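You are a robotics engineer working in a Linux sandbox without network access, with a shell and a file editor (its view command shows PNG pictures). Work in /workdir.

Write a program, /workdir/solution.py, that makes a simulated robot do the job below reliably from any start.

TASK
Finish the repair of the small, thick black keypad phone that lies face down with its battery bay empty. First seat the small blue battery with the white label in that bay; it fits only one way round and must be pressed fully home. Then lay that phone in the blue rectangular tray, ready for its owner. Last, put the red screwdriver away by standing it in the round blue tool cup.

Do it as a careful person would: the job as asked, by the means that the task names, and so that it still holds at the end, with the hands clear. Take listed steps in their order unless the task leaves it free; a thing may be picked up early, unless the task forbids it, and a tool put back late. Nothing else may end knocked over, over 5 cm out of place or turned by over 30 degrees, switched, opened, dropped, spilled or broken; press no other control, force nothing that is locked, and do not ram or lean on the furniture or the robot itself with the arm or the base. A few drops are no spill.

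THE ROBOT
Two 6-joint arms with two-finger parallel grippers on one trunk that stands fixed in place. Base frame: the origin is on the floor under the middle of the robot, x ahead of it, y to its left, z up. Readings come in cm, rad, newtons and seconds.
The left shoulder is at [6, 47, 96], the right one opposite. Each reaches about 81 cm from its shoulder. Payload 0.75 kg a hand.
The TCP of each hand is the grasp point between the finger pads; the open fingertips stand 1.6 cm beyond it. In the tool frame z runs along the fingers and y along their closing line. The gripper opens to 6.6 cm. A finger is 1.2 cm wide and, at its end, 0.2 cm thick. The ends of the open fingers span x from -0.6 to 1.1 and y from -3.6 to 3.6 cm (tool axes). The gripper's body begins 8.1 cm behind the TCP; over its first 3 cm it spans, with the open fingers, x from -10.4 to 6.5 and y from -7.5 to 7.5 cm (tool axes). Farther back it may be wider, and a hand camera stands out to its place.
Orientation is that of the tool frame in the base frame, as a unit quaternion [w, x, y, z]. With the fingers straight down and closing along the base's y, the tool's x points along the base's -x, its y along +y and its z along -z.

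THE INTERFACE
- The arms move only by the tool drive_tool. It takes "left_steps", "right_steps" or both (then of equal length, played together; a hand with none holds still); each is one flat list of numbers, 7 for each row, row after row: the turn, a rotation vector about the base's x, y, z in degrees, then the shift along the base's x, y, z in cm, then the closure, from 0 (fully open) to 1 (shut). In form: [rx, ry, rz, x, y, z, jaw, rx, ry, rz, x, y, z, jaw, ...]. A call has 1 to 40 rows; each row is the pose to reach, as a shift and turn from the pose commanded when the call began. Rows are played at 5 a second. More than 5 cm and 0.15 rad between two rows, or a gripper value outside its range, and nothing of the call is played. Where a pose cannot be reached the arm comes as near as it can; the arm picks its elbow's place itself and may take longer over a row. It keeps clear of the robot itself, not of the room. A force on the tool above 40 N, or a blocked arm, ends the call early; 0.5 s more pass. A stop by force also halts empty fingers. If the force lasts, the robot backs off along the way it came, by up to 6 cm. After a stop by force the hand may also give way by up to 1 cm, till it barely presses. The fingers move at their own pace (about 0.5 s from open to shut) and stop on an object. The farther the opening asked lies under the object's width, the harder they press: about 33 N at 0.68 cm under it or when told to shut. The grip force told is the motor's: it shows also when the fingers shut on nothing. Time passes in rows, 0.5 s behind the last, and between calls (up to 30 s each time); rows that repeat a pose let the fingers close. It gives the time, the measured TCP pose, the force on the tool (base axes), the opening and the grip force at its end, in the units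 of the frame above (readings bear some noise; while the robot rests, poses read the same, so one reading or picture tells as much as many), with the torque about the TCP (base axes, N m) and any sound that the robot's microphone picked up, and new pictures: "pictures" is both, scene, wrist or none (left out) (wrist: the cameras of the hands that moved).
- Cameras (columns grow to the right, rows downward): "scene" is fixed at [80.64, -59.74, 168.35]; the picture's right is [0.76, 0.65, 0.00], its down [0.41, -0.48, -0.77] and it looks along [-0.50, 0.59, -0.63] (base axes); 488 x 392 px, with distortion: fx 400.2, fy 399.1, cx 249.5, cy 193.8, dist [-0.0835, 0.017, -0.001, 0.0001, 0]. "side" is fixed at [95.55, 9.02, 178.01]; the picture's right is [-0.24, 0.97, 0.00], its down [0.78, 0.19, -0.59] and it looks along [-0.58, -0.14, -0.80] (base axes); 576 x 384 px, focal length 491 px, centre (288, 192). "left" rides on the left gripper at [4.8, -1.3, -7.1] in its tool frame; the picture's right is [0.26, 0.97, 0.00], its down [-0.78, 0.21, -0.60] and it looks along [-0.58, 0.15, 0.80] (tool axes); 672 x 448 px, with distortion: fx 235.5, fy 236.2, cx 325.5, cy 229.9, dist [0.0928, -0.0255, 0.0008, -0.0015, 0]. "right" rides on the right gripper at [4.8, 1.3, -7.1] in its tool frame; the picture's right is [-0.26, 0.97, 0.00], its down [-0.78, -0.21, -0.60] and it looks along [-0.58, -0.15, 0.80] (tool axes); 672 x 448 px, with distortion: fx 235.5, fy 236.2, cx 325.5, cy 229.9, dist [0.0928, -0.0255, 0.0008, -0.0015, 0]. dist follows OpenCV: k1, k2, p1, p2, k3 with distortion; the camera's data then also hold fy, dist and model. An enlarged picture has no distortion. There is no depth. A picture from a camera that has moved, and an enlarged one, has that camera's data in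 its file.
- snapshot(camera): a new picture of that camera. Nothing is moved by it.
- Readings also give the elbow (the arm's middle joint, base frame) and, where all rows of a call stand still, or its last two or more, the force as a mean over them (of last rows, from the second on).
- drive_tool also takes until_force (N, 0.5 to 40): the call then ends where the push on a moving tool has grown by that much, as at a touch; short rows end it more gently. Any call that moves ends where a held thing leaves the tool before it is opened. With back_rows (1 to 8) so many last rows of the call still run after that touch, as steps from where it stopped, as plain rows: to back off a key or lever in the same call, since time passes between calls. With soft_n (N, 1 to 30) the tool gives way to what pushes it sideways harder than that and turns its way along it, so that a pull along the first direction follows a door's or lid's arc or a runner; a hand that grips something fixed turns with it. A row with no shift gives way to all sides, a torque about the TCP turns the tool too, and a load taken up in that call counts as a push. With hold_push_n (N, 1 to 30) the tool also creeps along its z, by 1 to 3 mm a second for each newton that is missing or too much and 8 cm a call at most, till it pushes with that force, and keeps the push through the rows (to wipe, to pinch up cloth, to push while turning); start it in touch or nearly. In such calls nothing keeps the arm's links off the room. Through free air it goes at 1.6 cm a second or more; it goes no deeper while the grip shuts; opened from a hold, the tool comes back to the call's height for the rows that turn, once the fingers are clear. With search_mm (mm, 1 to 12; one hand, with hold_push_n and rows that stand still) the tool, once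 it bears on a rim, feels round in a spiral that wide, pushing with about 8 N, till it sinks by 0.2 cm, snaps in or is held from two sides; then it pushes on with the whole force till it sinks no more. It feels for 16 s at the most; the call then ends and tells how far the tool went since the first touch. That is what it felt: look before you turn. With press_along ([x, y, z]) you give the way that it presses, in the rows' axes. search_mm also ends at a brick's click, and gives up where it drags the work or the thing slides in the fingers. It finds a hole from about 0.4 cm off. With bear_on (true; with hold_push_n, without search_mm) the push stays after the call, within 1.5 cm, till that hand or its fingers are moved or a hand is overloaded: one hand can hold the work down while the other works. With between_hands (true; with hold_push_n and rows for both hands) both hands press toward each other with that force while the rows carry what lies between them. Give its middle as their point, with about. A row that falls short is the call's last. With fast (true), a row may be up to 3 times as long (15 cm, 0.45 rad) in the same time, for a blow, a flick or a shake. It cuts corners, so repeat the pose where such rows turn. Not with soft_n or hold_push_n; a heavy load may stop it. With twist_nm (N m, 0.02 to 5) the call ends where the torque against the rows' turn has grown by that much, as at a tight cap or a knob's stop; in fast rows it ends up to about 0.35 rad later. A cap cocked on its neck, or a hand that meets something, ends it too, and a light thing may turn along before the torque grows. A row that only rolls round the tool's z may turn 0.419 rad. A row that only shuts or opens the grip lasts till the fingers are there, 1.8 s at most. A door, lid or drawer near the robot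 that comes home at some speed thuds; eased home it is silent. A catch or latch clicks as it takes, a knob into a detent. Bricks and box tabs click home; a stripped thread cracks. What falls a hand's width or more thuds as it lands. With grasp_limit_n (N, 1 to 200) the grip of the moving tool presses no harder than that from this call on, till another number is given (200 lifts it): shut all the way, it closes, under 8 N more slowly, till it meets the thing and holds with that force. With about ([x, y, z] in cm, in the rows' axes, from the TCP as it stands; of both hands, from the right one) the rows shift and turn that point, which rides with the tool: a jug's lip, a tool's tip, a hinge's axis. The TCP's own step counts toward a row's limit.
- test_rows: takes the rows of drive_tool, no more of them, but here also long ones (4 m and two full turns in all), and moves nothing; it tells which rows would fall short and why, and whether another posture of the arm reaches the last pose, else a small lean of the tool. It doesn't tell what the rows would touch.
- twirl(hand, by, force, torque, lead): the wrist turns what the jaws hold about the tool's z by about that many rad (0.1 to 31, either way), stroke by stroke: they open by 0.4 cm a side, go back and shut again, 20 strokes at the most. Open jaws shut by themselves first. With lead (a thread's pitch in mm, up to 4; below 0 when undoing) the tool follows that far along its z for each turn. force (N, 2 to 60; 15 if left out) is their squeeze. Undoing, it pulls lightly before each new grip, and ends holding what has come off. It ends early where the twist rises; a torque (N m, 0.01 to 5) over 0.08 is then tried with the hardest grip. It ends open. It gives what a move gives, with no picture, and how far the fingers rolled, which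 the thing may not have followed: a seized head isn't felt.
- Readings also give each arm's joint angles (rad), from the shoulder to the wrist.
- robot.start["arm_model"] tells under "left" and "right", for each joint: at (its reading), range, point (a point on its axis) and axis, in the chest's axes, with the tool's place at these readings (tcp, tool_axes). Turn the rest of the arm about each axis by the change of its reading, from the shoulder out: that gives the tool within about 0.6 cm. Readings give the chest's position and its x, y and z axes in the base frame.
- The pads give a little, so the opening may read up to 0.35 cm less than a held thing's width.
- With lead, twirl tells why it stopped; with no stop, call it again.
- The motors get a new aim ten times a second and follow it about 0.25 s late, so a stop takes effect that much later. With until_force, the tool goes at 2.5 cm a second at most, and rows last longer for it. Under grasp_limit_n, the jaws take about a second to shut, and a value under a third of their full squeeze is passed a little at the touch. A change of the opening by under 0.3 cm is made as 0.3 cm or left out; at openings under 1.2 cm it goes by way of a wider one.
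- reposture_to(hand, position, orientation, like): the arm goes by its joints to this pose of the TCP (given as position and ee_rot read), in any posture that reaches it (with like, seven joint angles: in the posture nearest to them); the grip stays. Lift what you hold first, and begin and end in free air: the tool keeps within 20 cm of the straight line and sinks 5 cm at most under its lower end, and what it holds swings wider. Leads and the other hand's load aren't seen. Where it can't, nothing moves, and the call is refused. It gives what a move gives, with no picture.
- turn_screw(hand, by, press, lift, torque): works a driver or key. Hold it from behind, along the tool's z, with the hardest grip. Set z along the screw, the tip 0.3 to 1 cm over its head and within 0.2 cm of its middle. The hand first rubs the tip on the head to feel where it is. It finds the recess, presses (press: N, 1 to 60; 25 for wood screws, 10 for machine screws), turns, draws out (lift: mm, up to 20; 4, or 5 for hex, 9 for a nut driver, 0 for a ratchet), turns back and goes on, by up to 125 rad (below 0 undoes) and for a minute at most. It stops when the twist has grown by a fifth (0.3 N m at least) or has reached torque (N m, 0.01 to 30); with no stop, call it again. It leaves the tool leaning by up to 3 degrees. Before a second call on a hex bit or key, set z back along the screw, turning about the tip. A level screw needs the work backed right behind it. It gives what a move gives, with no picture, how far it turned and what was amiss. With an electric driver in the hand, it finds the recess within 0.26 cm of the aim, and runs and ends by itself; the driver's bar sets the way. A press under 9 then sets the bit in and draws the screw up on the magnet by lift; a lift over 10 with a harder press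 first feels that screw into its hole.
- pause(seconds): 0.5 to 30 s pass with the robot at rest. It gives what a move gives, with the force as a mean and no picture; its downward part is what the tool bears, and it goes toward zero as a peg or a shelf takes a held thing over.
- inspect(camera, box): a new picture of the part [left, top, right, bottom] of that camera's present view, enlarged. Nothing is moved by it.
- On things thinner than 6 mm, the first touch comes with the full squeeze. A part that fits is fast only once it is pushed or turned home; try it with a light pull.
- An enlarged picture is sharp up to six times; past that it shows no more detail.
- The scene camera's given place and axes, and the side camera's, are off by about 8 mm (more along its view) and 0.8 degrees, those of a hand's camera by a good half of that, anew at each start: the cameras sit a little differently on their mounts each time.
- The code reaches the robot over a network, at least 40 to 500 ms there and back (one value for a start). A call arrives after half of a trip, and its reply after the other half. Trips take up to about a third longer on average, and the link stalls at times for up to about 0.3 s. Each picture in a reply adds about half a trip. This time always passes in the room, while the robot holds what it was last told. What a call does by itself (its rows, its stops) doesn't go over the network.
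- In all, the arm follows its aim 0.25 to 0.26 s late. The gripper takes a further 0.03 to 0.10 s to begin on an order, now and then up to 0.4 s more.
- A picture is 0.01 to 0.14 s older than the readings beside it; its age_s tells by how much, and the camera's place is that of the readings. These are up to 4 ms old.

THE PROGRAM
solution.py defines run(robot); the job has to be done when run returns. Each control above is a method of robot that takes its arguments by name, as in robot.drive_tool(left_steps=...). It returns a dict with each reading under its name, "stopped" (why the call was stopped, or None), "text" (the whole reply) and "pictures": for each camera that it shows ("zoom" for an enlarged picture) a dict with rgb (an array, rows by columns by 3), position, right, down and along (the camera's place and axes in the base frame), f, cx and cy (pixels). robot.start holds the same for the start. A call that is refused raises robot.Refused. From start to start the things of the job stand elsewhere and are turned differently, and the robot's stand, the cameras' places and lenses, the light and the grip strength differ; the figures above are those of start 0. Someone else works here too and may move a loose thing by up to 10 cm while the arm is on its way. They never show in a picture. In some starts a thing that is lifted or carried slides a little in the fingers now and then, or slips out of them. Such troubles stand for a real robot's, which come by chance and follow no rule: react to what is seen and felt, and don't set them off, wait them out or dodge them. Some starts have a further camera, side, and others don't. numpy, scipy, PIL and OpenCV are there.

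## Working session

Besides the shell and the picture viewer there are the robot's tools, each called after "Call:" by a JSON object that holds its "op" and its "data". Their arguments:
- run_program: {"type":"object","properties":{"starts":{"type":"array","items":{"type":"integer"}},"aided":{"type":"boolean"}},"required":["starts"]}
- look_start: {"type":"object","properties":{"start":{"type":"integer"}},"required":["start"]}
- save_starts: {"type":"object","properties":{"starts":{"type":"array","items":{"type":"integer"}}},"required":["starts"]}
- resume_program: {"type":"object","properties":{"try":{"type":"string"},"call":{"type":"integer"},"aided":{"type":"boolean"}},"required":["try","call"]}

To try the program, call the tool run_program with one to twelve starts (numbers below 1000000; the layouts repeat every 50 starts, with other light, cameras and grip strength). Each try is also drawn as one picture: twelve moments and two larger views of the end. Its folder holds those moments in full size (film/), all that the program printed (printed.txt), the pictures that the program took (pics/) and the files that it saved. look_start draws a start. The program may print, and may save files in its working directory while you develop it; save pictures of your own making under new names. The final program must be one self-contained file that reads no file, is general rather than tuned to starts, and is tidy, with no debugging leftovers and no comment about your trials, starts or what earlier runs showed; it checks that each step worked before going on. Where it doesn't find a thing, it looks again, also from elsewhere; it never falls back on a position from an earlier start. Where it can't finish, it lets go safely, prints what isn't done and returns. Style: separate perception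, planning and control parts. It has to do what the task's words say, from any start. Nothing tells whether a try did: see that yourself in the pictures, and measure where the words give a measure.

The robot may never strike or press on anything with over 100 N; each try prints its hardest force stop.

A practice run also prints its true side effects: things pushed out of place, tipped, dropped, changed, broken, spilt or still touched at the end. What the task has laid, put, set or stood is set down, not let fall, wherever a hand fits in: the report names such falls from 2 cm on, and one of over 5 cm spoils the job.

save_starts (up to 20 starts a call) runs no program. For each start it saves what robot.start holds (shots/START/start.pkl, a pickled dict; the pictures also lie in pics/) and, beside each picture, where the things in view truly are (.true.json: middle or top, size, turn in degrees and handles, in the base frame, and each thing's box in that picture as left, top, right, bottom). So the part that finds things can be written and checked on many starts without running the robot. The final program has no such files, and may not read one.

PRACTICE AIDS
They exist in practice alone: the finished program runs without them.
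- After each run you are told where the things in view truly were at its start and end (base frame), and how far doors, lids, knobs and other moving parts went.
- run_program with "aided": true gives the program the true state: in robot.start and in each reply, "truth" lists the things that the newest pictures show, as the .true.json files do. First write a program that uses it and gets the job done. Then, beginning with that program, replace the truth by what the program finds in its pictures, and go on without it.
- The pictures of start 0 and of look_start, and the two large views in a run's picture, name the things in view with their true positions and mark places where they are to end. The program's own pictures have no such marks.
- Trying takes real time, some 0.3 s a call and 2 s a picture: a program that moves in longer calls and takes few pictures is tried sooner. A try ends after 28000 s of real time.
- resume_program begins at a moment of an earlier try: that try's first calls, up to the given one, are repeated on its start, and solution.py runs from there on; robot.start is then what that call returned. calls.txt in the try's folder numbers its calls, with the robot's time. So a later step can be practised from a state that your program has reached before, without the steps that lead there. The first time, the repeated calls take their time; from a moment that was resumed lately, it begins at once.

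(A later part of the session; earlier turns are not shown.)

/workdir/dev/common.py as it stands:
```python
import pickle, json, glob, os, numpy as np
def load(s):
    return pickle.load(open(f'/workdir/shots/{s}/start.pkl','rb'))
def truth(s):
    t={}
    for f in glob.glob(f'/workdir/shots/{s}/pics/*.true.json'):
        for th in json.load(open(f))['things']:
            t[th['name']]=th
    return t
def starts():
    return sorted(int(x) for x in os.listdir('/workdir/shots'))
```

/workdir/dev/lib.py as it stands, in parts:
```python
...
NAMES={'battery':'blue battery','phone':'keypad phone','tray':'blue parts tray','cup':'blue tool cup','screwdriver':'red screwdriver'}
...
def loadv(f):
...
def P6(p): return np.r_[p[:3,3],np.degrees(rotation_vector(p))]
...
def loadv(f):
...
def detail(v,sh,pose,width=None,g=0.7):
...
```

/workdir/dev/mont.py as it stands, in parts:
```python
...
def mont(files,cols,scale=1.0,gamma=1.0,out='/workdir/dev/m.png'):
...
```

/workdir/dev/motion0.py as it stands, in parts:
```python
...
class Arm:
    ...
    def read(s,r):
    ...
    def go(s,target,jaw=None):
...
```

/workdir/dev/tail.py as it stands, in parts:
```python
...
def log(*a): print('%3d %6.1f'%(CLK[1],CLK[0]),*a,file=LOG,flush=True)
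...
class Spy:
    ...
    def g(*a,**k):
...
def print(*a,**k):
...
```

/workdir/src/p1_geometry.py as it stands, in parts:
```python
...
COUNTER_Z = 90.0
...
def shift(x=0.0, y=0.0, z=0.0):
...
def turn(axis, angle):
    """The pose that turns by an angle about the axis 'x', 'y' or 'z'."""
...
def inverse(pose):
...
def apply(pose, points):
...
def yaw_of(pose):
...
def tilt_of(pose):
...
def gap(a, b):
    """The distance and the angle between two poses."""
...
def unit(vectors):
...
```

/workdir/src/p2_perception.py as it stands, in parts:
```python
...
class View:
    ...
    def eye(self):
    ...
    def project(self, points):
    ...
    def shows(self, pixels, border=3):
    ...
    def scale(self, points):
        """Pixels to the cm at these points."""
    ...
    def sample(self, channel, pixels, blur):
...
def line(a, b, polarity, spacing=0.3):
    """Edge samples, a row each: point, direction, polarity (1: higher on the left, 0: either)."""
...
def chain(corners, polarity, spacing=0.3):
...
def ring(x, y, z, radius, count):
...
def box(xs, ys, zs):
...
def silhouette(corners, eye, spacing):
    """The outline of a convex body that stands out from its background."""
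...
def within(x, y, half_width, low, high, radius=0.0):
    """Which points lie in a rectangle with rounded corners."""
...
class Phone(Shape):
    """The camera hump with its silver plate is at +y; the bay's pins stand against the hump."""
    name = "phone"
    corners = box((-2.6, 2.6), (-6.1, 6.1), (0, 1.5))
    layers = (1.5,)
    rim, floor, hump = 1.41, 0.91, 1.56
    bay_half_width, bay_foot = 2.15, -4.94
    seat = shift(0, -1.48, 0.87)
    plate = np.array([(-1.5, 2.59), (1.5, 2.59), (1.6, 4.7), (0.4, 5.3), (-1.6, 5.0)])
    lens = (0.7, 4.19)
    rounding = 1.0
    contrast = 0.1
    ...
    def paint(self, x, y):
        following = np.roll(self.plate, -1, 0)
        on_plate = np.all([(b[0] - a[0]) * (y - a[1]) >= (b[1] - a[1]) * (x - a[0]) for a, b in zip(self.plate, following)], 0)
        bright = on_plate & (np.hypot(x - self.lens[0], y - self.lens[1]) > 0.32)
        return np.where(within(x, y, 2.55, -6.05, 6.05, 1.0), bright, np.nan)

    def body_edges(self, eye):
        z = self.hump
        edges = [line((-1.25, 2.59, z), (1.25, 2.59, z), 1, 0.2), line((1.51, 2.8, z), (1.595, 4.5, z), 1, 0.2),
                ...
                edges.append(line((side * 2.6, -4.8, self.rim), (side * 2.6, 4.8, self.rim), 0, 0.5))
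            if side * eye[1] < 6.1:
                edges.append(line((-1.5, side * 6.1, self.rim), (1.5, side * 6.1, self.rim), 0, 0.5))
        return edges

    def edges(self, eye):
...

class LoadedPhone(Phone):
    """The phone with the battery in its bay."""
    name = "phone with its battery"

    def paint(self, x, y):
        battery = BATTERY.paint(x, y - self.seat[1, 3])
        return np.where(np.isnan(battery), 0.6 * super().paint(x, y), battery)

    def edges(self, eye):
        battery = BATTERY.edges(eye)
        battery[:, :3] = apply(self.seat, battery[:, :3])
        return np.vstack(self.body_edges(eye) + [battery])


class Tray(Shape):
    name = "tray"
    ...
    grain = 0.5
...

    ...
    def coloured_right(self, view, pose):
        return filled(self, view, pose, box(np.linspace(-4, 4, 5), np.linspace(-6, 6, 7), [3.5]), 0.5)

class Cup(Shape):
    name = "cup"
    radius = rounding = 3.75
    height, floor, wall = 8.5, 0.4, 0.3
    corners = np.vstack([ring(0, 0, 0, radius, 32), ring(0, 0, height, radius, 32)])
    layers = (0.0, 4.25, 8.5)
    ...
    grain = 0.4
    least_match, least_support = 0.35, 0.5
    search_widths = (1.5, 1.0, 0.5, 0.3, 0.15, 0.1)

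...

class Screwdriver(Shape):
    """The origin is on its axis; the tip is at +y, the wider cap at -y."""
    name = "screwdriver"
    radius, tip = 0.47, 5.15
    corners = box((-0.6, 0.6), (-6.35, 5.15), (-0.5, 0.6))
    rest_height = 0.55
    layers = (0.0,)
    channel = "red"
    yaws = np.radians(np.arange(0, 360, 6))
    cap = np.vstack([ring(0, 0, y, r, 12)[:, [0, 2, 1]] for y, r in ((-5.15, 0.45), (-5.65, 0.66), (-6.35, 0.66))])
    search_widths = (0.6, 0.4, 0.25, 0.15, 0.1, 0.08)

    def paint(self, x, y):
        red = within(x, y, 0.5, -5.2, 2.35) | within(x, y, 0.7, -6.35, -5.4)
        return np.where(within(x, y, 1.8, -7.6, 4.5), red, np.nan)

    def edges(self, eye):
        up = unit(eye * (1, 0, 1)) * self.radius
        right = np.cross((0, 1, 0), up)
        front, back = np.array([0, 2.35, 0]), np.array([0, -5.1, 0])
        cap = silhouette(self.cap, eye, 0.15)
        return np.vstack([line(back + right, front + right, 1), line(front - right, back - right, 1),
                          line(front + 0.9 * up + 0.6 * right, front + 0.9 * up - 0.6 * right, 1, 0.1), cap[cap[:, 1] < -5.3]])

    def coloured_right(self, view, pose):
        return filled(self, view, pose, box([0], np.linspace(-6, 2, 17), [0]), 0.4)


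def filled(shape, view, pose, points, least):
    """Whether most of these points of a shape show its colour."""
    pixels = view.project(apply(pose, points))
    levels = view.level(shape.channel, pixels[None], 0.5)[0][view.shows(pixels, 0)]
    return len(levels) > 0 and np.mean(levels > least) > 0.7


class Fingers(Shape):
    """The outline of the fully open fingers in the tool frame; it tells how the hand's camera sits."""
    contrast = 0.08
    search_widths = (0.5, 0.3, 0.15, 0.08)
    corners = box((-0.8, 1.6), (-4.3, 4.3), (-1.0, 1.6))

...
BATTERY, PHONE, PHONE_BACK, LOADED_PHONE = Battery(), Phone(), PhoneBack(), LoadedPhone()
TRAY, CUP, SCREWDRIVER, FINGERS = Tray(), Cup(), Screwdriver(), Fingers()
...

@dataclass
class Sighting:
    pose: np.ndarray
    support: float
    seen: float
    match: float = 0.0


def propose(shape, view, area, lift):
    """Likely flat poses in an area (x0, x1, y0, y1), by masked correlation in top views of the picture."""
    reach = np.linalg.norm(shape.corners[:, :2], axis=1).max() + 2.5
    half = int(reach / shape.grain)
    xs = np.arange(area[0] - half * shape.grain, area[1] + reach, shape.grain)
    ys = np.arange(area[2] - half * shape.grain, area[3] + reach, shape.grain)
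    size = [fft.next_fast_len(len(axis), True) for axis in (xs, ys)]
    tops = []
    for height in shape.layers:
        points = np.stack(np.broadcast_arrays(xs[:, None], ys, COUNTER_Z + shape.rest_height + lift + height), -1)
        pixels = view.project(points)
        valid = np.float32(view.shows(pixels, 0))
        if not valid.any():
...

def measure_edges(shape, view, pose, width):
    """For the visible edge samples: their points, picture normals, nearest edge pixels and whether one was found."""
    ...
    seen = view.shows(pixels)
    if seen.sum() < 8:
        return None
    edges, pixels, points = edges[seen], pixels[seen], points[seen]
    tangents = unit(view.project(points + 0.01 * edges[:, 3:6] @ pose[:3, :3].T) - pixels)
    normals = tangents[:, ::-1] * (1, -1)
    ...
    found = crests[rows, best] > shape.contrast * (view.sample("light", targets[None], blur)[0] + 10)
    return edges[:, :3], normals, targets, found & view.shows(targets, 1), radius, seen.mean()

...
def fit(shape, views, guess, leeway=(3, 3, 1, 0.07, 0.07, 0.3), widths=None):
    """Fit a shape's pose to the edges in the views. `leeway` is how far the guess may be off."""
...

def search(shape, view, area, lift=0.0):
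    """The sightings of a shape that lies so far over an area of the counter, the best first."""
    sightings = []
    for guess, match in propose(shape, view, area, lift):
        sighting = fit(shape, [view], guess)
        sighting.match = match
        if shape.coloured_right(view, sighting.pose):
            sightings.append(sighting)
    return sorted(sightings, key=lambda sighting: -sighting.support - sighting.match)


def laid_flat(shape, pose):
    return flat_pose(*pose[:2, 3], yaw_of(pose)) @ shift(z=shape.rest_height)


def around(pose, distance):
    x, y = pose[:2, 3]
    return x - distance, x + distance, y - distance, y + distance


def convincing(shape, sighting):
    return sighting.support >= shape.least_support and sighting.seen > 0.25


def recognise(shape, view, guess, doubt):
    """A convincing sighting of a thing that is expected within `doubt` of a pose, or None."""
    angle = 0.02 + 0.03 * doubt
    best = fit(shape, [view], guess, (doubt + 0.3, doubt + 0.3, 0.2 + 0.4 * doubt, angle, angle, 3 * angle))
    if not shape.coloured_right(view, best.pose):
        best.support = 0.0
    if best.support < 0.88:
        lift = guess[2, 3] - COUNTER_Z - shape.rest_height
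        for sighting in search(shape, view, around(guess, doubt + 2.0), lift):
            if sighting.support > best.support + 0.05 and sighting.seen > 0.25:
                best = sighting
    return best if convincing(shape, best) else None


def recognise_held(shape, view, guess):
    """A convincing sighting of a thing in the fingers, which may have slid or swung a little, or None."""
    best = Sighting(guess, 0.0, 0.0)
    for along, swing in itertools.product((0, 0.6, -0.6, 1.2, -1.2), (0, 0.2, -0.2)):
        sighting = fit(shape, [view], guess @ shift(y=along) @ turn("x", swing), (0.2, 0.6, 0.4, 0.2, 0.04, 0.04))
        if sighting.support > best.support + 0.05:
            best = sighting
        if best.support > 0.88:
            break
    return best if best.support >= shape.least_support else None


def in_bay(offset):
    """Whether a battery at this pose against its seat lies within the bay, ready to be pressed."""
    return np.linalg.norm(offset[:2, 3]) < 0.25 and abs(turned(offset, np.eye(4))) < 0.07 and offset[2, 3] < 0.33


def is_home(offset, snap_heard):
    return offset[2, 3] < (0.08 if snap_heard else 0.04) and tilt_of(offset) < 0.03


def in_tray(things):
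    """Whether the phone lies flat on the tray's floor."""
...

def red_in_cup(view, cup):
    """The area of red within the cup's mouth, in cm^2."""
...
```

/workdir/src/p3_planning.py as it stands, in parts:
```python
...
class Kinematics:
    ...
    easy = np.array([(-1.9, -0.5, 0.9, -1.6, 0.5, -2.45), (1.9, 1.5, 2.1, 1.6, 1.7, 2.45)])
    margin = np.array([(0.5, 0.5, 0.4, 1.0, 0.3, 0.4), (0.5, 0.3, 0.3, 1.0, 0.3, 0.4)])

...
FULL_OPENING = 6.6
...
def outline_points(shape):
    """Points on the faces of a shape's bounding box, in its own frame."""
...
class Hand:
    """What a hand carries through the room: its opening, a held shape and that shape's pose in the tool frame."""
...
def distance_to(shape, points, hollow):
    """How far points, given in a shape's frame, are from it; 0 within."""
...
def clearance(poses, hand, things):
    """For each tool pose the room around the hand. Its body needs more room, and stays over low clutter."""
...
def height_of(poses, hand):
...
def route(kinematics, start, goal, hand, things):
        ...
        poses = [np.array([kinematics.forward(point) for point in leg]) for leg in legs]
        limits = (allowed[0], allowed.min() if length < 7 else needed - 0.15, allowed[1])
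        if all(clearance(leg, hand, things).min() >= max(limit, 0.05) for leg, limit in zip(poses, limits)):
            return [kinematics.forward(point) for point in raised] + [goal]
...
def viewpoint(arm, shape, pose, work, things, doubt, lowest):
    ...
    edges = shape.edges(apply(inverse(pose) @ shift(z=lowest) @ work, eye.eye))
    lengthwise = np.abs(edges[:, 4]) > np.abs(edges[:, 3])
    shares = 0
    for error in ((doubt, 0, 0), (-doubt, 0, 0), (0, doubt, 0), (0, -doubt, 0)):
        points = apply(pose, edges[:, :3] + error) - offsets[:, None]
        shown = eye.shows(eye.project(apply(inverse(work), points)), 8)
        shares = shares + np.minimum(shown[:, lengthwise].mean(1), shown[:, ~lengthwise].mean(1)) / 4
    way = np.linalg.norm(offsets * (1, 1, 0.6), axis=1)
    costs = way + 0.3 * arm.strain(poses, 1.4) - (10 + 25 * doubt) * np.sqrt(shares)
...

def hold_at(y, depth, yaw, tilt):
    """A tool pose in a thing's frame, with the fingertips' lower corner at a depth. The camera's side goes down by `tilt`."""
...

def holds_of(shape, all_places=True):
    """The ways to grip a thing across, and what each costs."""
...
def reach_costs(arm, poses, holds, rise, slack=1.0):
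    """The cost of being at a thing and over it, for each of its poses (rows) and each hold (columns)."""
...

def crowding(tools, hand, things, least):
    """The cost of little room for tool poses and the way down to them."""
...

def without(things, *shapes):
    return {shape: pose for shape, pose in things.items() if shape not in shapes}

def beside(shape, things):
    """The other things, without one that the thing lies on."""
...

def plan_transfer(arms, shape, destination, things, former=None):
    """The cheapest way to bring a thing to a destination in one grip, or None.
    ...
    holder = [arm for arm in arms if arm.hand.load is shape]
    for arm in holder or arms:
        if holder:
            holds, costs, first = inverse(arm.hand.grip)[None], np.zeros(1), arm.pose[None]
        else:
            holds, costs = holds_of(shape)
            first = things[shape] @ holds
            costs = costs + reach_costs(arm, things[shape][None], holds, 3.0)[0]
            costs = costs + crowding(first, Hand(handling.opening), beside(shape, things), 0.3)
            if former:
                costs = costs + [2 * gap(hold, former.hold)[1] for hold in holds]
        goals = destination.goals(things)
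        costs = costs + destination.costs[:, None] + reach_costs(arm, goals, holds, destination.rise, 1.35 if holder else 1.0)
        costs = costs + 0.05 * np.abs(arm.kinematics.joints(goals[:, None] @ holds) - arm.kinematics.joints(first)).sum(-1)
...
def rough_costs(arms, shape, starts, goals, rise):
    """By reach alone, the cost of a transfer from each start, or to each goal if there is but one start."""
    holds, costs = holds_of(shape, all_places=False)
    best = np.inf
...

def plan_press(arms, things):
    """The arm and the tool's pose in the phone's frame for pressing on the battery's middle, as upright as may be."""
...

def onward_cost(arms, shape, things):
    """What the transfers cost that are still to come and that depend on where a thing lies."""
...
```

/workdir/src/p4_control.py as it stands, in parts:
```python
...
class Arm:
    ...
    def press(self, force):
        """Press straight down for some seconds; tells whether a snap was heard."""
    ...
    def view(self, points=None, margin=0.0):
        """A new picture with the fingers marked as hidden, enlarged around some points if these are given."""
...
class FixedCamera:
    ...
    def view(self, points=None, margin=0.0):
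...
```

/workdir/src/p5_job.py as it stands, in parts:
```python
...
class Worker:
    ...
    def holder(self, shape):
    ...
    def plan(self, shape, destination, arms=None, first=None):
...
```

View /workdir/dev/m.png

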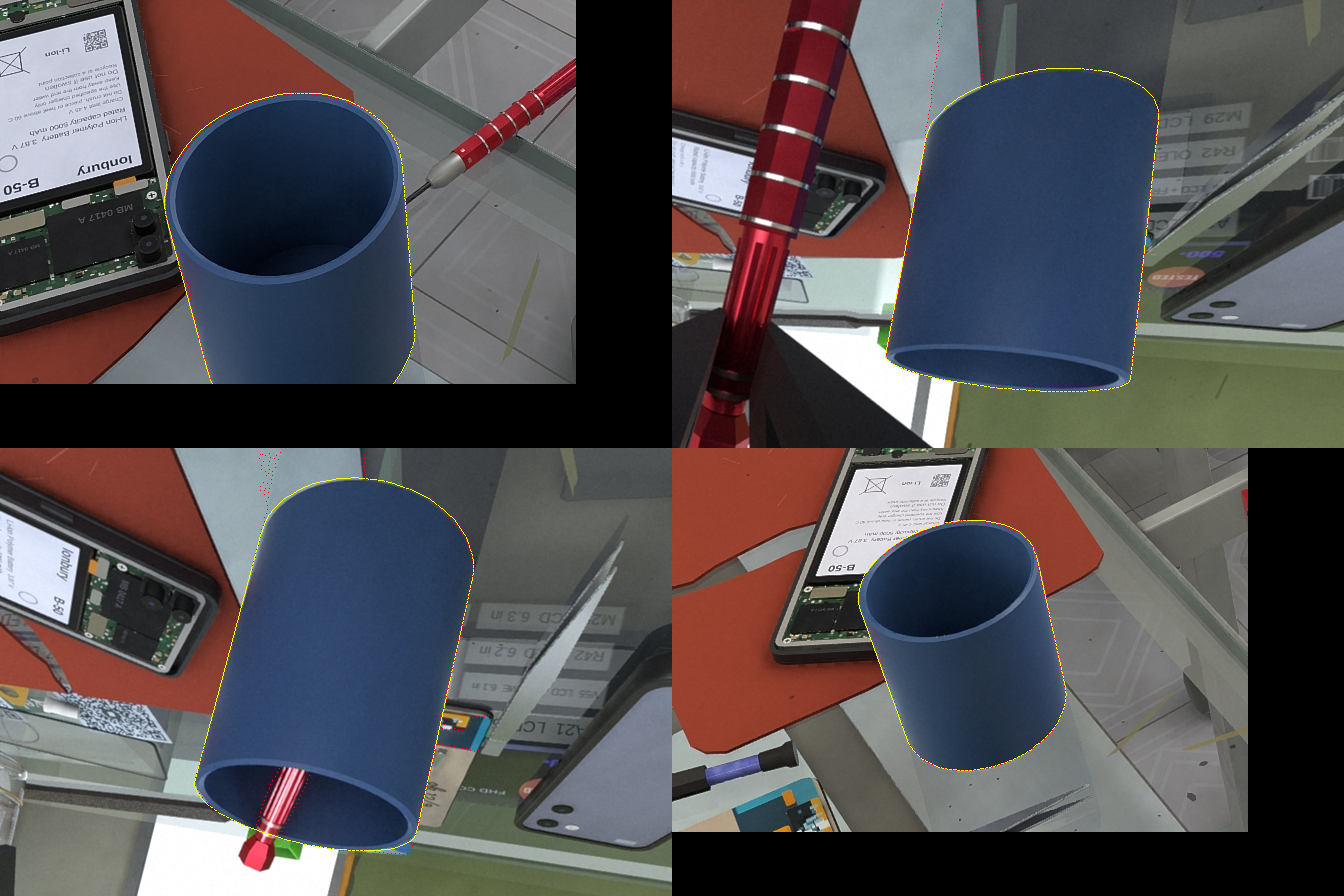

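```bash
cd /workdir; cat dev/t_coarse.py; python - <<'E'
import re
p='src/p2_perception.py'; s=open(p).read()
def rep(a,b,n=1):
    global s
    assert s.count(a)>=1,a
    s=s.replace(a,b)
# phone
rep('''        return np.where(within(x, y, 2.55, -6.05, 6.05, 1.0), bright, np.nan)
''','''        bay = within(x, y, self.bay_half_width, self.bay_foot, 1.9)
        return np.where(within(x, y, 2.55, -6.05, 6.05, 1.0) & ~bay, bright, np.nan)
''')
rep('''            if side * eye[1] < 6.1:
                edges.append(line((-1.5, side * 6.1, self.rim), (1.5, side * 6.1, self.rim), 0, 0.5))
''','''            if side * eye[1] < 6.1:
                y, top = (6.0, z) if side * (6.1 - eye[1]) > 0.67 * eye[2] > 0 else (side * 6.1, self.rim)
                edges.append(line((-1.5, y, top), (1.5, y, top), 0, 0.5))
''')
a=s.index('class LoadedPhone'); b=s.index('class Tray')
s=s[:a]+'''class LoadedPhone(Phone):
    """The phone with the battery in its bay. The battery has play along the bay, so only its lengthwise edges count."""
    name = "phone with its battery"

    def edges(self, eye):
        battery = BATTERY.edges(eye)
        battery[:, :3] = apply(self.seat, battery[:, :3])
        return np.vstack(self.body_edges(eye) + [battery[(battery[:, 4] != 0) & (battery[:, 1] < 0)]])


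'''+s[b:]
rep('''        return filled(self, view, pose, box(np.linspace(-4, 4, 5), np.linspace(-6, 6, 7), [3.5]), 0.5)''',
'''        return filled(self, view, pose, chain(box((-4.5, 4.5), (-6.5, 6.5), [3.2])[[0, 1, 3, 2]], 0, 1.5)[:, :3], 0.4)''')
rep('''    radius = rounding = 3.75
    height, floor, wall = 8.5, 0.4, 0.3
    corners = np.vstack([ring(0, 0, 0, radius, 32), ring(0, 0, height, radius, 32)])''','''    radius = rounding = 3.81
    height, floor, wall = 8.5, 0.4, 0.4
    corners = np.vstack([ring(0, 0, 0, 3.61, 40), ring(0, 0, height, radius, 40)])''')
a=s.index('class Screwdriver'); b=s.index('def filled')
s=s[:a]+'''class Screwdriver(Shape):
    """The origin is on its axis. From the tip at +y: steel, a red hexagon with silver rings, a knurl, a wider cap."""
    name = "screwdriver"
    tip = 5.15
    corners = box((-0.6, 0.6), (-6.35, tip), (-0.5, 0.6))
    rest_height = 0.5
    layers = (0.0,)
    channel = "red"
    yaws = np.radians(np.arange(0, 360, 6))
    rings = -1.78 + 0.7 * np.arange(5)
    cap = np.vstack([ring(0, 0, y, r, 12)[:, [0, 2, 1]] for y, r in ((-5.15, 0.35), (-5.7, 0.63), (-6.35, 0.63))])
    search_widths = (0.6, 0.4, 0.25, 0.15, 0.1, 0.08)

    def paint(self, x, y):
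        red = within(x, y, 0.5, -5.2, 2.1) | within(x, y, 0.7, -6.35, -5.4)
        return np.where(within(x, y, 1.8, -7.6, 4.5), red, np.nan)

    def edges(self, eye):
        up = unit(eye * (1, 0, 1))
        right = np.cross((0, 1, 0), up)

        def side(y0, y1, offset, spacing):
            return line(offset * right + (0, y0, 0), offset * right + (0, y1, 0), np.sign(offset), spacing)

        def across(y, polarity, spacing):
            return line(0.44 * up + 0.24 * right + (0, y, 0), 0.44 * up - 0.24 * right + (0, y, 0), polarity, spacing)

        cap = silhouette(self.cap, eye, 0.2)
        edges = [across(2.11, 1, 0.06), cap[cap[:, 1] < -5.5]]
        for sign in (-1, 1):
            edges.append(side(-4.3, -2.1, sign * 0.44, 0.25))
            edges += [side(y + 0.15, y + 0.55, sign * 0.49, 0.2) for y in self.rings] + [side(1.7, 2.0, sign * 0.49, 0.15)]
            edges += [across(y - sign * 0.055, sign, 0.24) for y in self.rings]
        return np.vstack(edges)

    def coloured_right(self, view, pose):
        return filled(self, view, pose, box([0], (-6, -5.7, -4, -3.5, -3, -2.5, *(self.rings + 0.35), 1.7), [0]), 0.3)


'''+s[b:]
rep('''    match: float = 0.0
''','''    match: float = 0.0

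    @property
    def evidence(self):
        """Edges that are found count for a sighting, edges that are missed against it, hidden ones not at all."""
        return self.seen * (self.support - 0.4)
''')
a=s.index('def search('); b=s.index('def laid_flat')
s=s[:a]+'''def search(shape, view, area, lift=0.0):
    """The sightings of a shape about so far over an area of the counter, the best first. Off the counter it may lean."""
    if shape is LOADED_PHONE:
        guesses = [(sighting.pose @ inverse(PHONE.seat), sighting.match)
                   for sighting in search(BATTERY, view, area, lift + PHONE.seat[2, 3])]
    else:
        guesses = propose(shape, view, area, lift)
    sightings = []
    for guess, match in guesses:
        sighting = fit(shape, [view], guess, (3, 3, 2, 0.3, 0.3, 0.3) if lift > 1 else (3, 3, 1, 0.07, 0.07, 0.3))
        sighting.match = match
        if shape.coloured_right(view, sighting.pose):
            sightings.append(sighting)
    return sorted(sightings, key=lambda sighting: -sighting.evidence - sighting.match)


def scan(shape, view, guess, distance, angle):
    """The few poses near a guess, shifted and turned in its plane, whose edges match the picture best."""
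    grain = shape.search_widths[2]
    edges = shape.edges(apply(inverse(guess), view.eye))
    steps = grain * np.arange(-int(distance / grain), int(distance / grain) + 1)
    offsets = box(steps, steps, [0]) @ guess[:3, :3].T
    reach = np.linalg.norm(edges[:, :2], axis=1).max()
    yaws = grain / reach * np.arange(-int(angle * reach / grain), int(angle * reach / grain) + 1)
    scores = []
    for yaw in yaws:
        pose = guess @ turn("z", yaw)
        points = apply(pose, edges[:, :3]) + offsets[:, None]
        pixels = view.project(points)
        blur = max(0.5, 0.4 * grain * view.scale(points[len(offsets) // 2]))
        sideways = 1.5 * blur * unit(view.project(points + 0.01 * edges[:, 3:6] @ pose[:3, :3].T) - pixels)[..., ::-1] * (1, -1)
        slope = view.sample(shape.channel, pixels + sideways, blur) - view.sample(shape.channel, pixels - sideways, blur)
        slope = np.where(edges[:, 6] == 0, np.abs(slope), slope * edges[:, 6]) / (view.sample("light", pixels, blur) + 10)
        scores.append(np.mean(view.shows(pixels) * (np.clip(slope / (3 * shape.contrast), 0, 1) - 0.2), axis=1))
    scores = np.reshape(scores, (len(yaws), len(steps), len(steps)))
    peaks = sorted(map(tuple, np.argwhere(scores == ndimage.maximum_filter(scores, 3))), key=lambda peak: -scores[peak])
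    return [guess @ shift(steps[i], steps[j]) @ turn("z", yaws[k]) for k, i, j in peaks[:4]]


'''+s[b:]
a=s.index('def recognise('); b=s.index('def in_bay')
s=s[:a]+'''def recognise(shape, view, guess, doubt):
    """A convincing sighting of a thing that is expected within `doubt` of a pose, or None."""
    angle = 0.02 + 0.03 * doubt
    leeway = (doubt + 0.3, doubt + 0.3, 0.2 + 0.4 * doubt, angle, angle, 3 * angle)

    def sightings():
        yield fit(shape, [view], guess, leeway)
        for start in [guess] + scan(shape, view, guess, doubt + 0.6, 0.0 if shape is CUP else 2 * angle):
            yield fit(shape, [view], start, leeway, shape.search_widths[2:])
        if doubt >= 1:
            yield from search(shape, view, around(guess, doubt + 2.0), guess[2, 3] - COUNTER_Z - shape.rest_height)

    return best_of(shape, view, sightings())


def recognise_held(shape, view, guess):
    """A convincing sighting of a thing in the fingers, which may have slid or swung a little, or None."""
    starts = itertools.product((0, 0.6, -0.6, 1.2, -1.2), (0, 0.2, -0.2))
    return best_of(shape, view, (fit(shape, [view], guess @ shift(y=along) @ turn("x", swing), (0.2, 0.6, 0.4, 0.2, 0.04, 0.04))
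                                 for along, swing in starts))


def best_of(shape, view, sightings):
    """The best convincing one of some sightings, or None. Earlier ones are preferred, and a very good one is taken at once."""
    best = None
    for sighting in sightings:
        if convincing(shape, sighting) and shape.coloured_right(view, sighting.pose):
            if best is None or sighting.evidence > best.evidence + 0.02:
                best = sighting
            if best.support > 0.9 and best.seen > 0.6:
                break
    return best


'''+s[b:]
open(p,'w').write(s)
E
cat > dev/t_views.py <<'E'
# t_views.py RUNGLOB PATTERN : re-run recognition on saved views
from lib import *
import re
out={}
for run in sorted(glob.glob('/workdir/runs/'+sys.argv[1])):
    for l in open(run+'/log.txt'):
        m=re.search(r'(v\d+_\w+)( doubt ([\d.]+))?( sup ([\d.]+))?',l)
        if not m or not re.search(sys.argv[2],m.group(1)) or 'red' in m.group(1): continue
        if int(m.group(1)[1:4])>int(sys.argv[3]): break
        v,it=loadv(run+'/'+m.group(1)+'.pkl'); sh,g=it[1]; t0=time.time()
        r=recognise_held(sh,v,g) if 'held' in m.group(1) else recognise(sh,v,g,float(m.group(3)))
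        t=v.truth.get(NAMES[sh.name.split()[0]]); far=v.eye[2]>140
        err=None if (r is None or t is None or 'held' in m.group(1)) else np.r_[r.pose[:2,3]-t['centre'][:2],0 if sh is CUP else (np.degrees(yaw_of(r.pose))-t['yaw']+90)%180-90 if sh is TRAY else (np.degrees(yaw_of(r.pose))-t['yaw']+180)%360-180]
        gerr=99 if t is None else np.linalg.norm(g[:2,3]-t['centre'][:2])
        out.setdefault((type(sh).__name__,'held' if 'held' in m.group(1) else 'far' if far else 'near'),[]).append((r.support if r else 0,time.time()-t0,gerr))
        bad=(r is None and (gerr<4.5 or 'held' in m.group(1))) or (err is not None and (abs(err[:2]).max()>2.5 or abs(err[2])>8))
        if bad or len(sys.argv)>4: print(run[-8:],m.group(1),'far' if far else '','old',m.group(5),'new',r and '%.2f %.2f'%(r.support,r.seen),err,'gerr %.1f'%gerr,P6(inverse(g)@r.pose) if r else '')
for k,r in out.items():
    r=np.array(r); ok=r[:,0]>0; print(k,len(r),'ok',ok.sum(),'sup pct',np.percentile(r[ok,0],(0,10,50)) if ok.any() else '','t %.2f'%r[:,1].mean())
E
cd dev; python t_views.py '01[45]*' . 48
```

```text
from lib import *
from common import *
from multiprocessing import Pool
def one(s):
    d=load(s); t=truth(s); out=[]
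    for cam in ('scene','side'):
        v=View(d['pictures'][cam])
        for sh in (BATTERY,PHONE,TRAY,CUP,SCREWDRIVER):
            P=true_pose(t,sh); t0=time.time()
            r=search(sh,v,(22,72,-42,42)); res=[]
            for x in r:
                e=np.linalg.norm((x.pose-P)[:2,3]) if P is not None else -1
                a=(np.degrees(yaw_of(x.pose)-yaw_of(P))+180)%360-180 if P is not None else 0
                if sh is TRAY: a=(a+90)%180-90
                if sh is CUP: a=0
                res.append((e,a,x.match,x.support,x.pose[2,3]-90-sh.rest_height,np.degrees(tilt_of(x.pose))))
            out.append((s,cam,sh.name,res,time.time()-t0))
    return out
if __name__=='__main__':
    cv2.setNumThreads(1)
    with Pool(2) as p: O=sum(p.map(one,starts()[:int(sys.argv[1])]),[])
    pickle.dump(O,open('coarse.pkl','wb'))
    for n in NAMES:
        o=[x for x in O if x[2]==n]
        good=lambda r:r[0]<3.5 and abs(r[1])<15
        top=[x[3][0] for x in o if x[3] and good(x[3][0])]; bad=[r for x in o for r in x[3] if r[0]>3.5]
        print(n,'top ok',len(top),'/',len(o),'time %.2f'%np.mean([x[4] for x in o]),'err',np.percentile([r[0] for r in top],[50,100]),'match',np.percentile([r[2] for r in top],[0,10,50]),'support',np.percentile([r[3] for r in top],[0,10,50]),'| false match',np.percentile([r[2] for r in bad]or[0],[50,100]),'support',np.percentile([r[3] for r in bad]or[0],[50,100]))
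        print('    fails:',[(x[0],x[1][:2],np.round(x[3][0][:4],1).tolist() if x[3] else None) for x in o if not(x[3] and good(x[3][0]))][:14])
_start12 v016_Batter  old 1.00 new 1.00 1.00 [ 0.11  0.29 -8.61] gerr 0.1 [ 0.23  0.18  0.06  0.14  0.   -0.07]
_start12 v017_Batter  old 1.00 new 1.00 1.00 [ 0.1   0.28 -8.53] gerr 0.3 [-0.01 -0.   -0.02 -0.03 -0.    0.01]
_start13 v005_Screwd_FAIL far old None new None None gerr 4.2 
_start13 v042_Loaded_FAIL  old None new None None gerr 3.6 
_start13 v043_Loaded_FAIL  old None new 0.71 0.34 [ -2.17   0.49 -89.69] gerr 2.7 [-0.64 -0.2  -0.06  0.54  1.48  2.02]
_start13 v044_Loaded_FAIL far old None new None None gerr 2.2 
_start13 v045_Loaded_FAIL far old None new None None gerr 3.4 
5_start6 v032_Loaded_FAIL  old None new None None gerr 2.8 
5_start6 v033_Loaded_FAIL  old None new 0.72 0.34 [  3.15   0.41 -89.9 ] gerr 3.5 [ 0.06 -0.27 -0.08  0.39 -0.85  0.85]
5_start6 v041_Loaded_FAIL  old None new 0.78 0.38 [-2.07 -1.49 88.01] gerr 2.5 [-0.37 -0.2  -0.3   0.63 -1.24  3.04]
5_start6 v047_Loaded_FAIL  old None new None None gerr 2.3 
('Battery', 'far') 9 ok 9 sup pct [0.91 0.91 1.  ] t 0.02
('Phone', 'far') 28 ok 20 sup pct [0.79 0.96 0.98] t 0.13
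('Tray', 'far') 12 ok 10 sup pct [0.82 0.86 0.92] t 0.07
('Cup', 'far') 11 ok 11 sup pct [0.56 0.59 0.87] t 0.10
('Screwdriver', 'far') 14 ok 12 sup pct [0.71 0.75 0.78] t 0.25
('Battery', 'near') 46 ok 46 sup pct [0.91 0.97 1.  ] t 0.03
('Battery', 'held') 35 ok 35 sup pct [0.89 0.92 1.  ] t 0.04
('Phone', 'near') 58 ok 57 sup pct [0.77 0.92 0.97] t 0.10
('LoadedPhone', 'near') 112 ok 104 sup pct [0.71 0.86 0.97] t 0.12
('PhoneBack', 'near') 16 ok 16 sup pct [0.88 0.91 0.97] t 0.03
('LoadedPhone', 'held') 12 ok 12 sup pct [0.9  0.92 0.97] t 0.03
('Tray', 'near') 26 ok 20 sup pct [0.74 0.76 0.9 ] t 0.09
('Screwdriver', 'near') 2 ok 2 sup pct [0.77 0.77 0.8 ] t 0.20
('Screwdriver', 'held') 2 ok 2 sup pct [0.73 0.75 0.83] t 0.22
('Cup', 'near') 2 ok 2 sup pct [0.6  0.61 0.63] t 0.10
('LoadedPhone', 'far') 9 ok 5 sup pct [0.9 0.9 0.9] t 0.23
('Phone', 'held') 8 ok 8 sup pct [0.83 0.87 0.95] t 0.10
```

```bash
cd /workdir/dev; python - <<'E'
from lib import *
ims=[]
for r,n in (('014',38),('014',39),('014',40),('014',42),('014',41),('014',43),('015_start5',13),('014',6)):
    f=glob.glob('/workdir/runs/%s*/v%03d_*'%(r,n))[0]
    v,it=loadv(f); sh,g=it[1]
    if n==42: g=it[0][1]@turn('x',0.3)@shift(y=1.7)
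    b=recognise_held(sh,v,g) if 'held' in f else recognise(sh,v,g,2.0)
    print(n,b and (b.support,b.seen,P6(inverse(g)@b.pose)))
    ims.append(detail(v,sh,b.pose if b else g))
mont(ims,3,0.8)
E
```

```text
38 (0.8369565217391305, np.float64(1.0), array([ 0.59, -0.17,  0.1 , -0.61, -0.07, -3.03]))
39 (0.7666666666666667, np.float64(1.0), array([-0.18,  0.14,  0.45, -0.38,  0.26, -0.16]))
40 (0.9333333333333333, np.float64(0.6666666666666666), array([-0.06,  0.08,  0.46, -3.01,  0.1 , -0.45]))
42 (0.7166666666666667, np.float64(0.6666666666666666), array([-0.01,  0.07,  0.43, -0.02,  0.11,  0.93]))
41 (0.6617647058823529, np.float64(1.0), array([-0.16,  0.48,  0.22, -0.82, -0.87, -3.59]))
43 (0.6176470588235294, np.float64(1.0), array([-0.11,  0.16, -0.3 ,  0.72,  0.32, -5.74]))
13 (0.5882352941176471, np.float64(1.0), array([ 0.44, -0.09,  0.35, -0.07, -0.27,  0.74]))
6 (0.7717391304347826, np.float64(1.0), array([ 0.11,  0.18, -0.22,  0.49,  0.03,  1.95]))
```

View /workdir/dev/m.png

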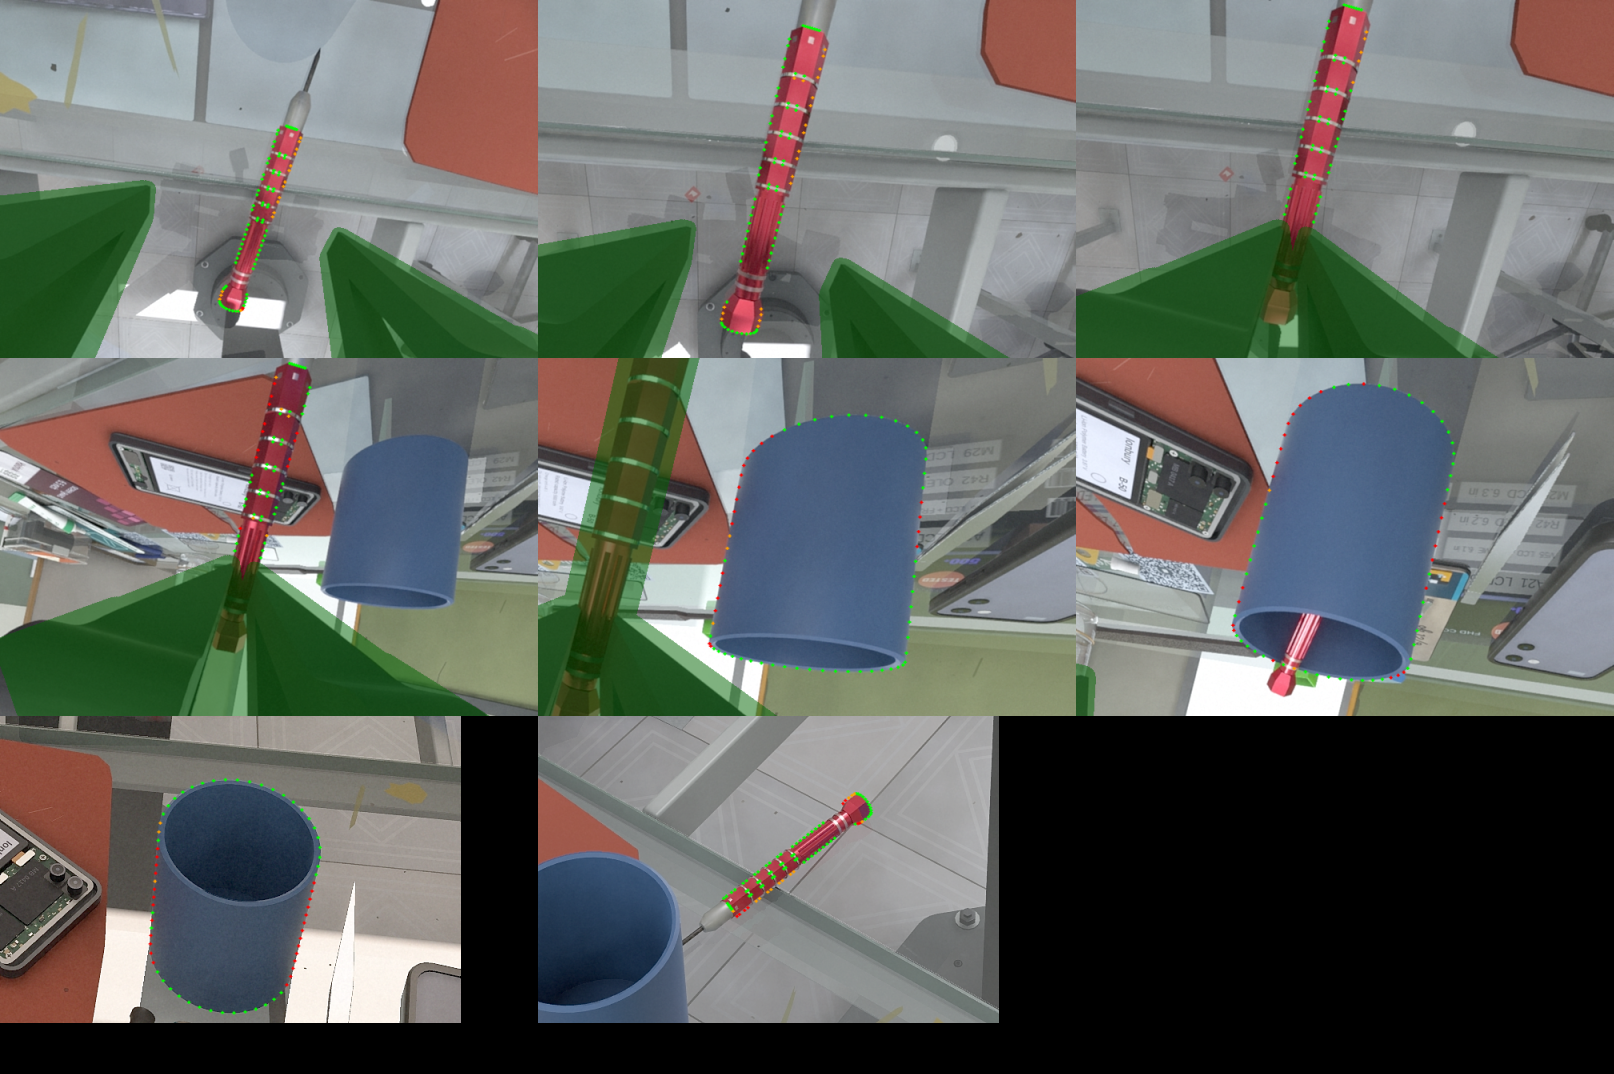

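```bash
cd /workdir; cat > dev/edit.py <<'E'
class Edit:
    def __init__(s,p): s.p='/workdir/src/'+p; s.s=open(s.p).read()
    def rep(s,a,b):
        assert s.s.count(a)==1,(s.s.count(a),a); s.s=s.s.replace(a,b)
    def span(s,a,b,new):
        i=s.s.index(a); j=len(s.s) if b is None else s.s.index(b,i+1); s.s=s.s[:i]+new+s.s[j:]
    def save(s): open(s.p,'w').write(s.s)
E
cd dev; python - <<'E'
from edit import Edit
e=Edit('p2_perception.py')
e.rep('''    least_match, least_support = 0.35, 0.5
    search_widths = (1.5, 1.0, 0.5, 0.3, 0.15, 0.1)''','''    contrast = 0.06
    least_match, least_support = 0.35, 0.55
    search_widths = (1.5, 1.0, 0.5, 0.3, 0.2, 0.15)''')
e.rep('corners = box((-2.6, 2.6), (-6.1, 6.1), (0, 1.5))','corners = box((-2.6, 2.6), (-6.1, 6.1), (0, 1.42))')
e.rep('''    if seen.sum() < 8:
        return None
''','''    if seen.sum() < 8:
        return None
    share = share_seen(edges, seen)
''')
e.rep('radius, seen.mean()','radius, share')
e.rep('''def measure_edges(''','''def share_seen(edges, seen):
    """How much of a shape's edges is seen; it takes both lengthwise and crosswise ones."""
    lengthwise = np.abs(edges[:, 4]) > np.abs(edges[:, 3])
    if lengthwise.all() or not lengthwise.any():
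        return seen.mean(-1)
    return np.sqrt(seen[..., lengthwise].mean(-1) * seen[..., ~lengthwise].mean(-1))


def measure_edges(''')
e.rep('''    return sighting.support >= shape.least_support and sighting.seen > 0.25''','''    return sighting.seen > 0.2 and sighting.support >= shape.least_support + 0.3 * max(0.8 - sighting.seen, 0)''')
e.span('def is_home','def in_tray','''def is_home(offset, before, snap_heard):
    """Whether a pressed battery is fully home, from its poses against its seat now and before the press."""
    sunk = offset[2, 3] < 0.08 or before[2, 3] - offset[2, 3] > 0.07
    return tilt_of(offset) < 0.035 and (sunk if snap_heard else offset[2, 3] < 0.035)


''')
e.rep('''def red_in_cup(''','''def in_cup(things):
    """Whether the screwdriver's tip is down in the cup."""
    tip = apply(inverse(things[CUP]) @ things[SCREWDRIVER], (0, SCREWDRIVER.tip, 0))
    return np.hypot(*tip[:2]) < CUP.radius and tip[2] < 4.0


def red_in_cup(''')
e.save()

e=Edit('p3_planning.py')
e.rep('margin = np.array([(0.5, 0.5, 0.4, 1.0, 0.3, 0.4)','margin = np.array([(0.5, 0.5, 0.26, 1.0, 0.3, 0.4)')
e.rep('''        limits = (allowed[0], allowed.min() if length < 7 else needed - 0.15, allowed[1])
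        if all(clearance(leg, hand, things).min() >= max(limit, 0.05) for leg, limit in zip(poses, limits)):''','''        limits = (allowed[0], max(allowed.min(), 0.05) if length < 7 else needed - 0.15, max(allowed[1], 0.05))
        if all(clearance(leg, hand, things).min() >= limit for leg, limit in zip(poses, limits)):''')
e.rep('''    lengthwise = np.abs(edges[:, 4]) > np.abs(edges[:, 3])
    shares = 0
''','''    shares = 0
''')
e.rep('''        shown = eye.shows(eye.project(apply(inverse(work), points)), 8)
        shares = shares + np.minimum(shown[:, lengthwise].mean(1), shown[:, ~lengthwise].mean(1)) / 4
''','''        shares = shares + share_seen(edges, eye.shows(eye.project(apply(inverse(work), points)), 8)) / 4
''')
e.span('@dataclass\nclass Handling','def hold_at','''@dataclass
class Handling:
    """How a thing is gripped: its width, the opening to come with, where along it, and how low the fingertips go.

    The first of the places and depths are the best.
    """
    width: float
    opening: float
    places: tuple
    depths: tuple
    tilt_cost: float


PHONE_HANDLING = Handling(5.2, FULL_OPENING, (-0.2, -1.5, -3.0, -4.2), (0.3, 0.55, 0.8), 1.5)
HANDLING = {BATTERY: Handling(3.9, 5.2, (0.0, -1.3, 1.3, -2.4, 2.4), (0.1, 0.19, 0.28), 5.0),
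            PHONE: PHONE_HANDLING, LOADED_PHONE: PHONE_HANDLING,
            SCREWDRIVER: Handling(0.9, 2.4, (-3.8, -4.4, -2.8, -1.3, 0.0), (-0.45, -0.3), 0.5)}


''')
e.span('def holds_of','@dataclass\nclass Destination','''def holds_of(shape, places=None, depths=None, rolls=(0.0, 0.2, -0.2)):
    """The ways to grip a thing across, at so many of its places and depths, and what each costs."""
    handling, holds, costs = HANDLING[shape], [], []
    for y, depth, roll, yaw, tilt in itertools.product(handling.places[:places], handling.depths[:depths], rolls,
                                                       (np.pi / 2, -np.pi / 2), np.radians(np.arange(-30, 40, 6))):
        middle = shift(z=depth + 0.6 * abs(roll))
        holds.append(middle @ turn("y", roll) @ hold_at(y, 0, yaw, tilt))
        costs.append(0.5 * abs(y - handling.places[0]) + handling.tilt_cost * tilt ** 2 + 10 * abs(roll)
                     + 8 * (depth - handling.depths[0]))
    return np.array(holds), np.array(costs)


''')
e.span('def crowding','def without','''def crowding(tools, hand, things, least, up=np.array([0, 0, 1])):
    """The cost of little room for tool poses and the way down to them."""
    room = np.min([clearance(shift(*rise * up) @ tools, hand, things) for rise in (0, 1.5, 4)], 0)
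    return np.where(room < least, np.inf, 0.8 / np.maximum(room, 0.1))


''')
e.span('def beside','def plan_transfer','''def supports_of(shape, pose, things):
    """The things that a thing at this pose may lie on, lie in or lean against."""
    points = apply(pose, outline_points(shape)) * (1, 1, 0)
    others = {} if shape in (TRAY, CUP) else without(things, shape, BATTERY)
    return [other for other, place in others.items() if distance_to(other, apply(inverse(place), points), False).min() < 0.1]


def lies_flat(shape, pose):
    return abs(pose[2, 3] - COUNTER_Z - shape.rest_height) < 0.05 and tilt_of(pose) < 0.01


def grips_of(shape, things):
    """The holds for picking a thing up where it lies, and their costs. One that doesn't lie flat takes any that fits."""
    pose, hand = things[shape], Hand(HANDLING[shape].opening)
    if lies_flat(shape, pose):
        (holds, costs), least = holds_of(shape, 4, 1) if shape is SCREWDRIVER else holds_of(shape, 3, 1, [0.0]), 0.3
    else:
        (holds, costs), least = holds_of(shape), 0.04
    costs = costs + crowding(pose @ holds, hand, without(things, shape), least, pose[:3, 2])
    usable = np.isfinite(costs) & (height_of(pose @ holds, hand) > -0.15)
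    return holds[usable], costs[usable]


''')
e.rep('''    for arm in holder or arms:
        if holder:
            holds, costs, first = inverse(arm.hand.grip)[None], np.zeros(1), arm.pose[None]
        else:
            holds, costs = holds_of(shape)
            first = things[shape] @ holds
            costs = costs + reach_costs(arm, things[shape][None], holds, 3.0)[0]
            costs = costs + crowding(first, Hand(handling.opening), beside(shape, things), 0.3)
            if former:
                costs = costs + [2 * gap(hold, former.hold)[1] for hold in holds]
''','''    holds, grip_costs = (inverse(holder[0].hand.grip)[None], np.zeros(1)) if holder else grips_of(shape, things)
    if former:
        grip_costs = grip_costs + [2 * gap(hold, former.hold)[1] for hold in holds]
    for arm in holder or arms:
        if holder:
            first, costs = arm.pose[None], grip_costs
        else:
            first = things[shape] @ holds
            costs = grip_costs + reach_costs(arm, things[shape][None], holds, 3.0, 1.2 if former else 1.0)[0]
''')
e.rep("destination.rise, 1.35 if holder else 1.0)","destination.rise, 1.35 if holder else 1.2 if former else 1.0)")
e.rep("holds, costs = holds_of(shape, all_places=False)","holds, costs = holds_of(shape, 1, 1, [0.0])")
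e.span('def plan_press','def onward_cost','''def plan_touch(arms, things, yaws, point):
    """The arm and the tool's pose in the phone's frame for bringing the fingertips to a point, as upright as may be."""
    choices = list(itertools.product(yaws, np.radians(np.arange(-24, 31, 6))))
    holds = shift(*point) @ np.array([hold_at(0, 0, yaw, tilt) for yaw, tilt in choices])
    tools, plans = things[PHONE] @ holds, []
    for arm in arms:
        costs = [5 * tilt ** 2 + 0.5 * abs(np.cos(yaw)) + 0.03 * gap(tool, arm.pose)[0] + 0.3 * gap(tool, arm.pose)[1]
                 for (yaw, tilt), tool in zip(choices, tools)]
        costs = costs + reach_costs(arm, things[PHONE][None], holds, 3.0, 1.3)[0]
        costs = costs + crowding(tools, Hand(), without(things, PHONE, BATTERY), 0.3)
        plans.append((costs.min(), arm, holds[np.argmin(costs)]))
    cost, arm, hold = min(plans, key=lambda plan: plan[0])
    return (arm, hold) if np.isfinite(cost) else None


''')
e.save()
E
cat t_plan.py
```

```text
from lib import *
from common import *
class A:
    def __init__(s,start,side): s.side=side; s.kinematics=Kinematics(start,side); s.hand=Hand()
    def strain(s,p,slack=1.0): return s.kinematics.strain(p,slack)
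def desc(p):
    if p is None: return 'none'
    h=p.hold; tip=apply(h,FINGERTIP); tilt=-np.degrees(np.arcsin(h[2,0]))
    return '%s %.1f y%.1f t%.0f'%(p.arm.side[0],p.cost,tip[1],tilt)
def layout(s):
    t=truth(s); T={sh:true_pose(t,sh) for sh in (BATTERY,PHONE,TRAY,CUP,SCREWDRIVER)}
    if T[BATTERY] is None: T[BATTERY]=flat_pose(49,-13,-np.pi/2)
    return T
if __name__=='__main__':
  d=load(0); arms=[A(d,x) for x in ('left','right')]
  for s in range(int(sys.argv[1]),int(sys.argv[2])):
    T=layout(s); t0=time.time()
    ground=np.vstack([apply(p,sh.corners)[:,:2] for sh,p in T.items() if sh is not CUP])
    out='%d: '%s
    direct=onward_cost(arms,PHONE,T); spot,c=plan_detour(arms,PHONE,T,ground)
    out+='direct %.1f detour %.1f '%(direct,c)
    if c+1<direct:
        out+='[%s to (%.0f,%.0f,%.0f)] '%(desc(plan_transfer(arms,PHONE,on_counter(spot),T)),*spot[:2,3],np.degrees(yaw_of(spot))); T[PHONE]=spot
    out+='bat[%s] pho[%s] '%(desc(plan_transfer(arms,BATTERY,IN_BAY,T)),desc(plan_transfer(arms,PHONE,IN_TRAY,T)))
    T=without(T,PHONE,BATTERY)
    direct=onward_cost(arms,SCREWDRIVER,T); spot,c=plan_detour(arms,SCREWDRIVER,T,ground)
    out+='| direct %.1f detour %.1f '%(direct,c)
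    if c+1.5<direct:
        out+='[%s to (%.0f,%.0f,%.0f)] '%(desc(plan_transfer(arms,SCREWDRIVER,on_counter(spot),T)),*spot[:2,3],np.degrees(yaw_of(spot))); T[SCREWDRIVER]=spot
    p=plan_transfer(arms,SCREWDRIVER,IN_CUP,T)
    out+='scr[%s]'%desc(p)
    if p: out+=' tool %.0f'%np.degrees(np.arccos(-(p.goal@p.hold)[2,2]))
    print(out,'%.0fs'%(time.time()-t0),flush=True)
```

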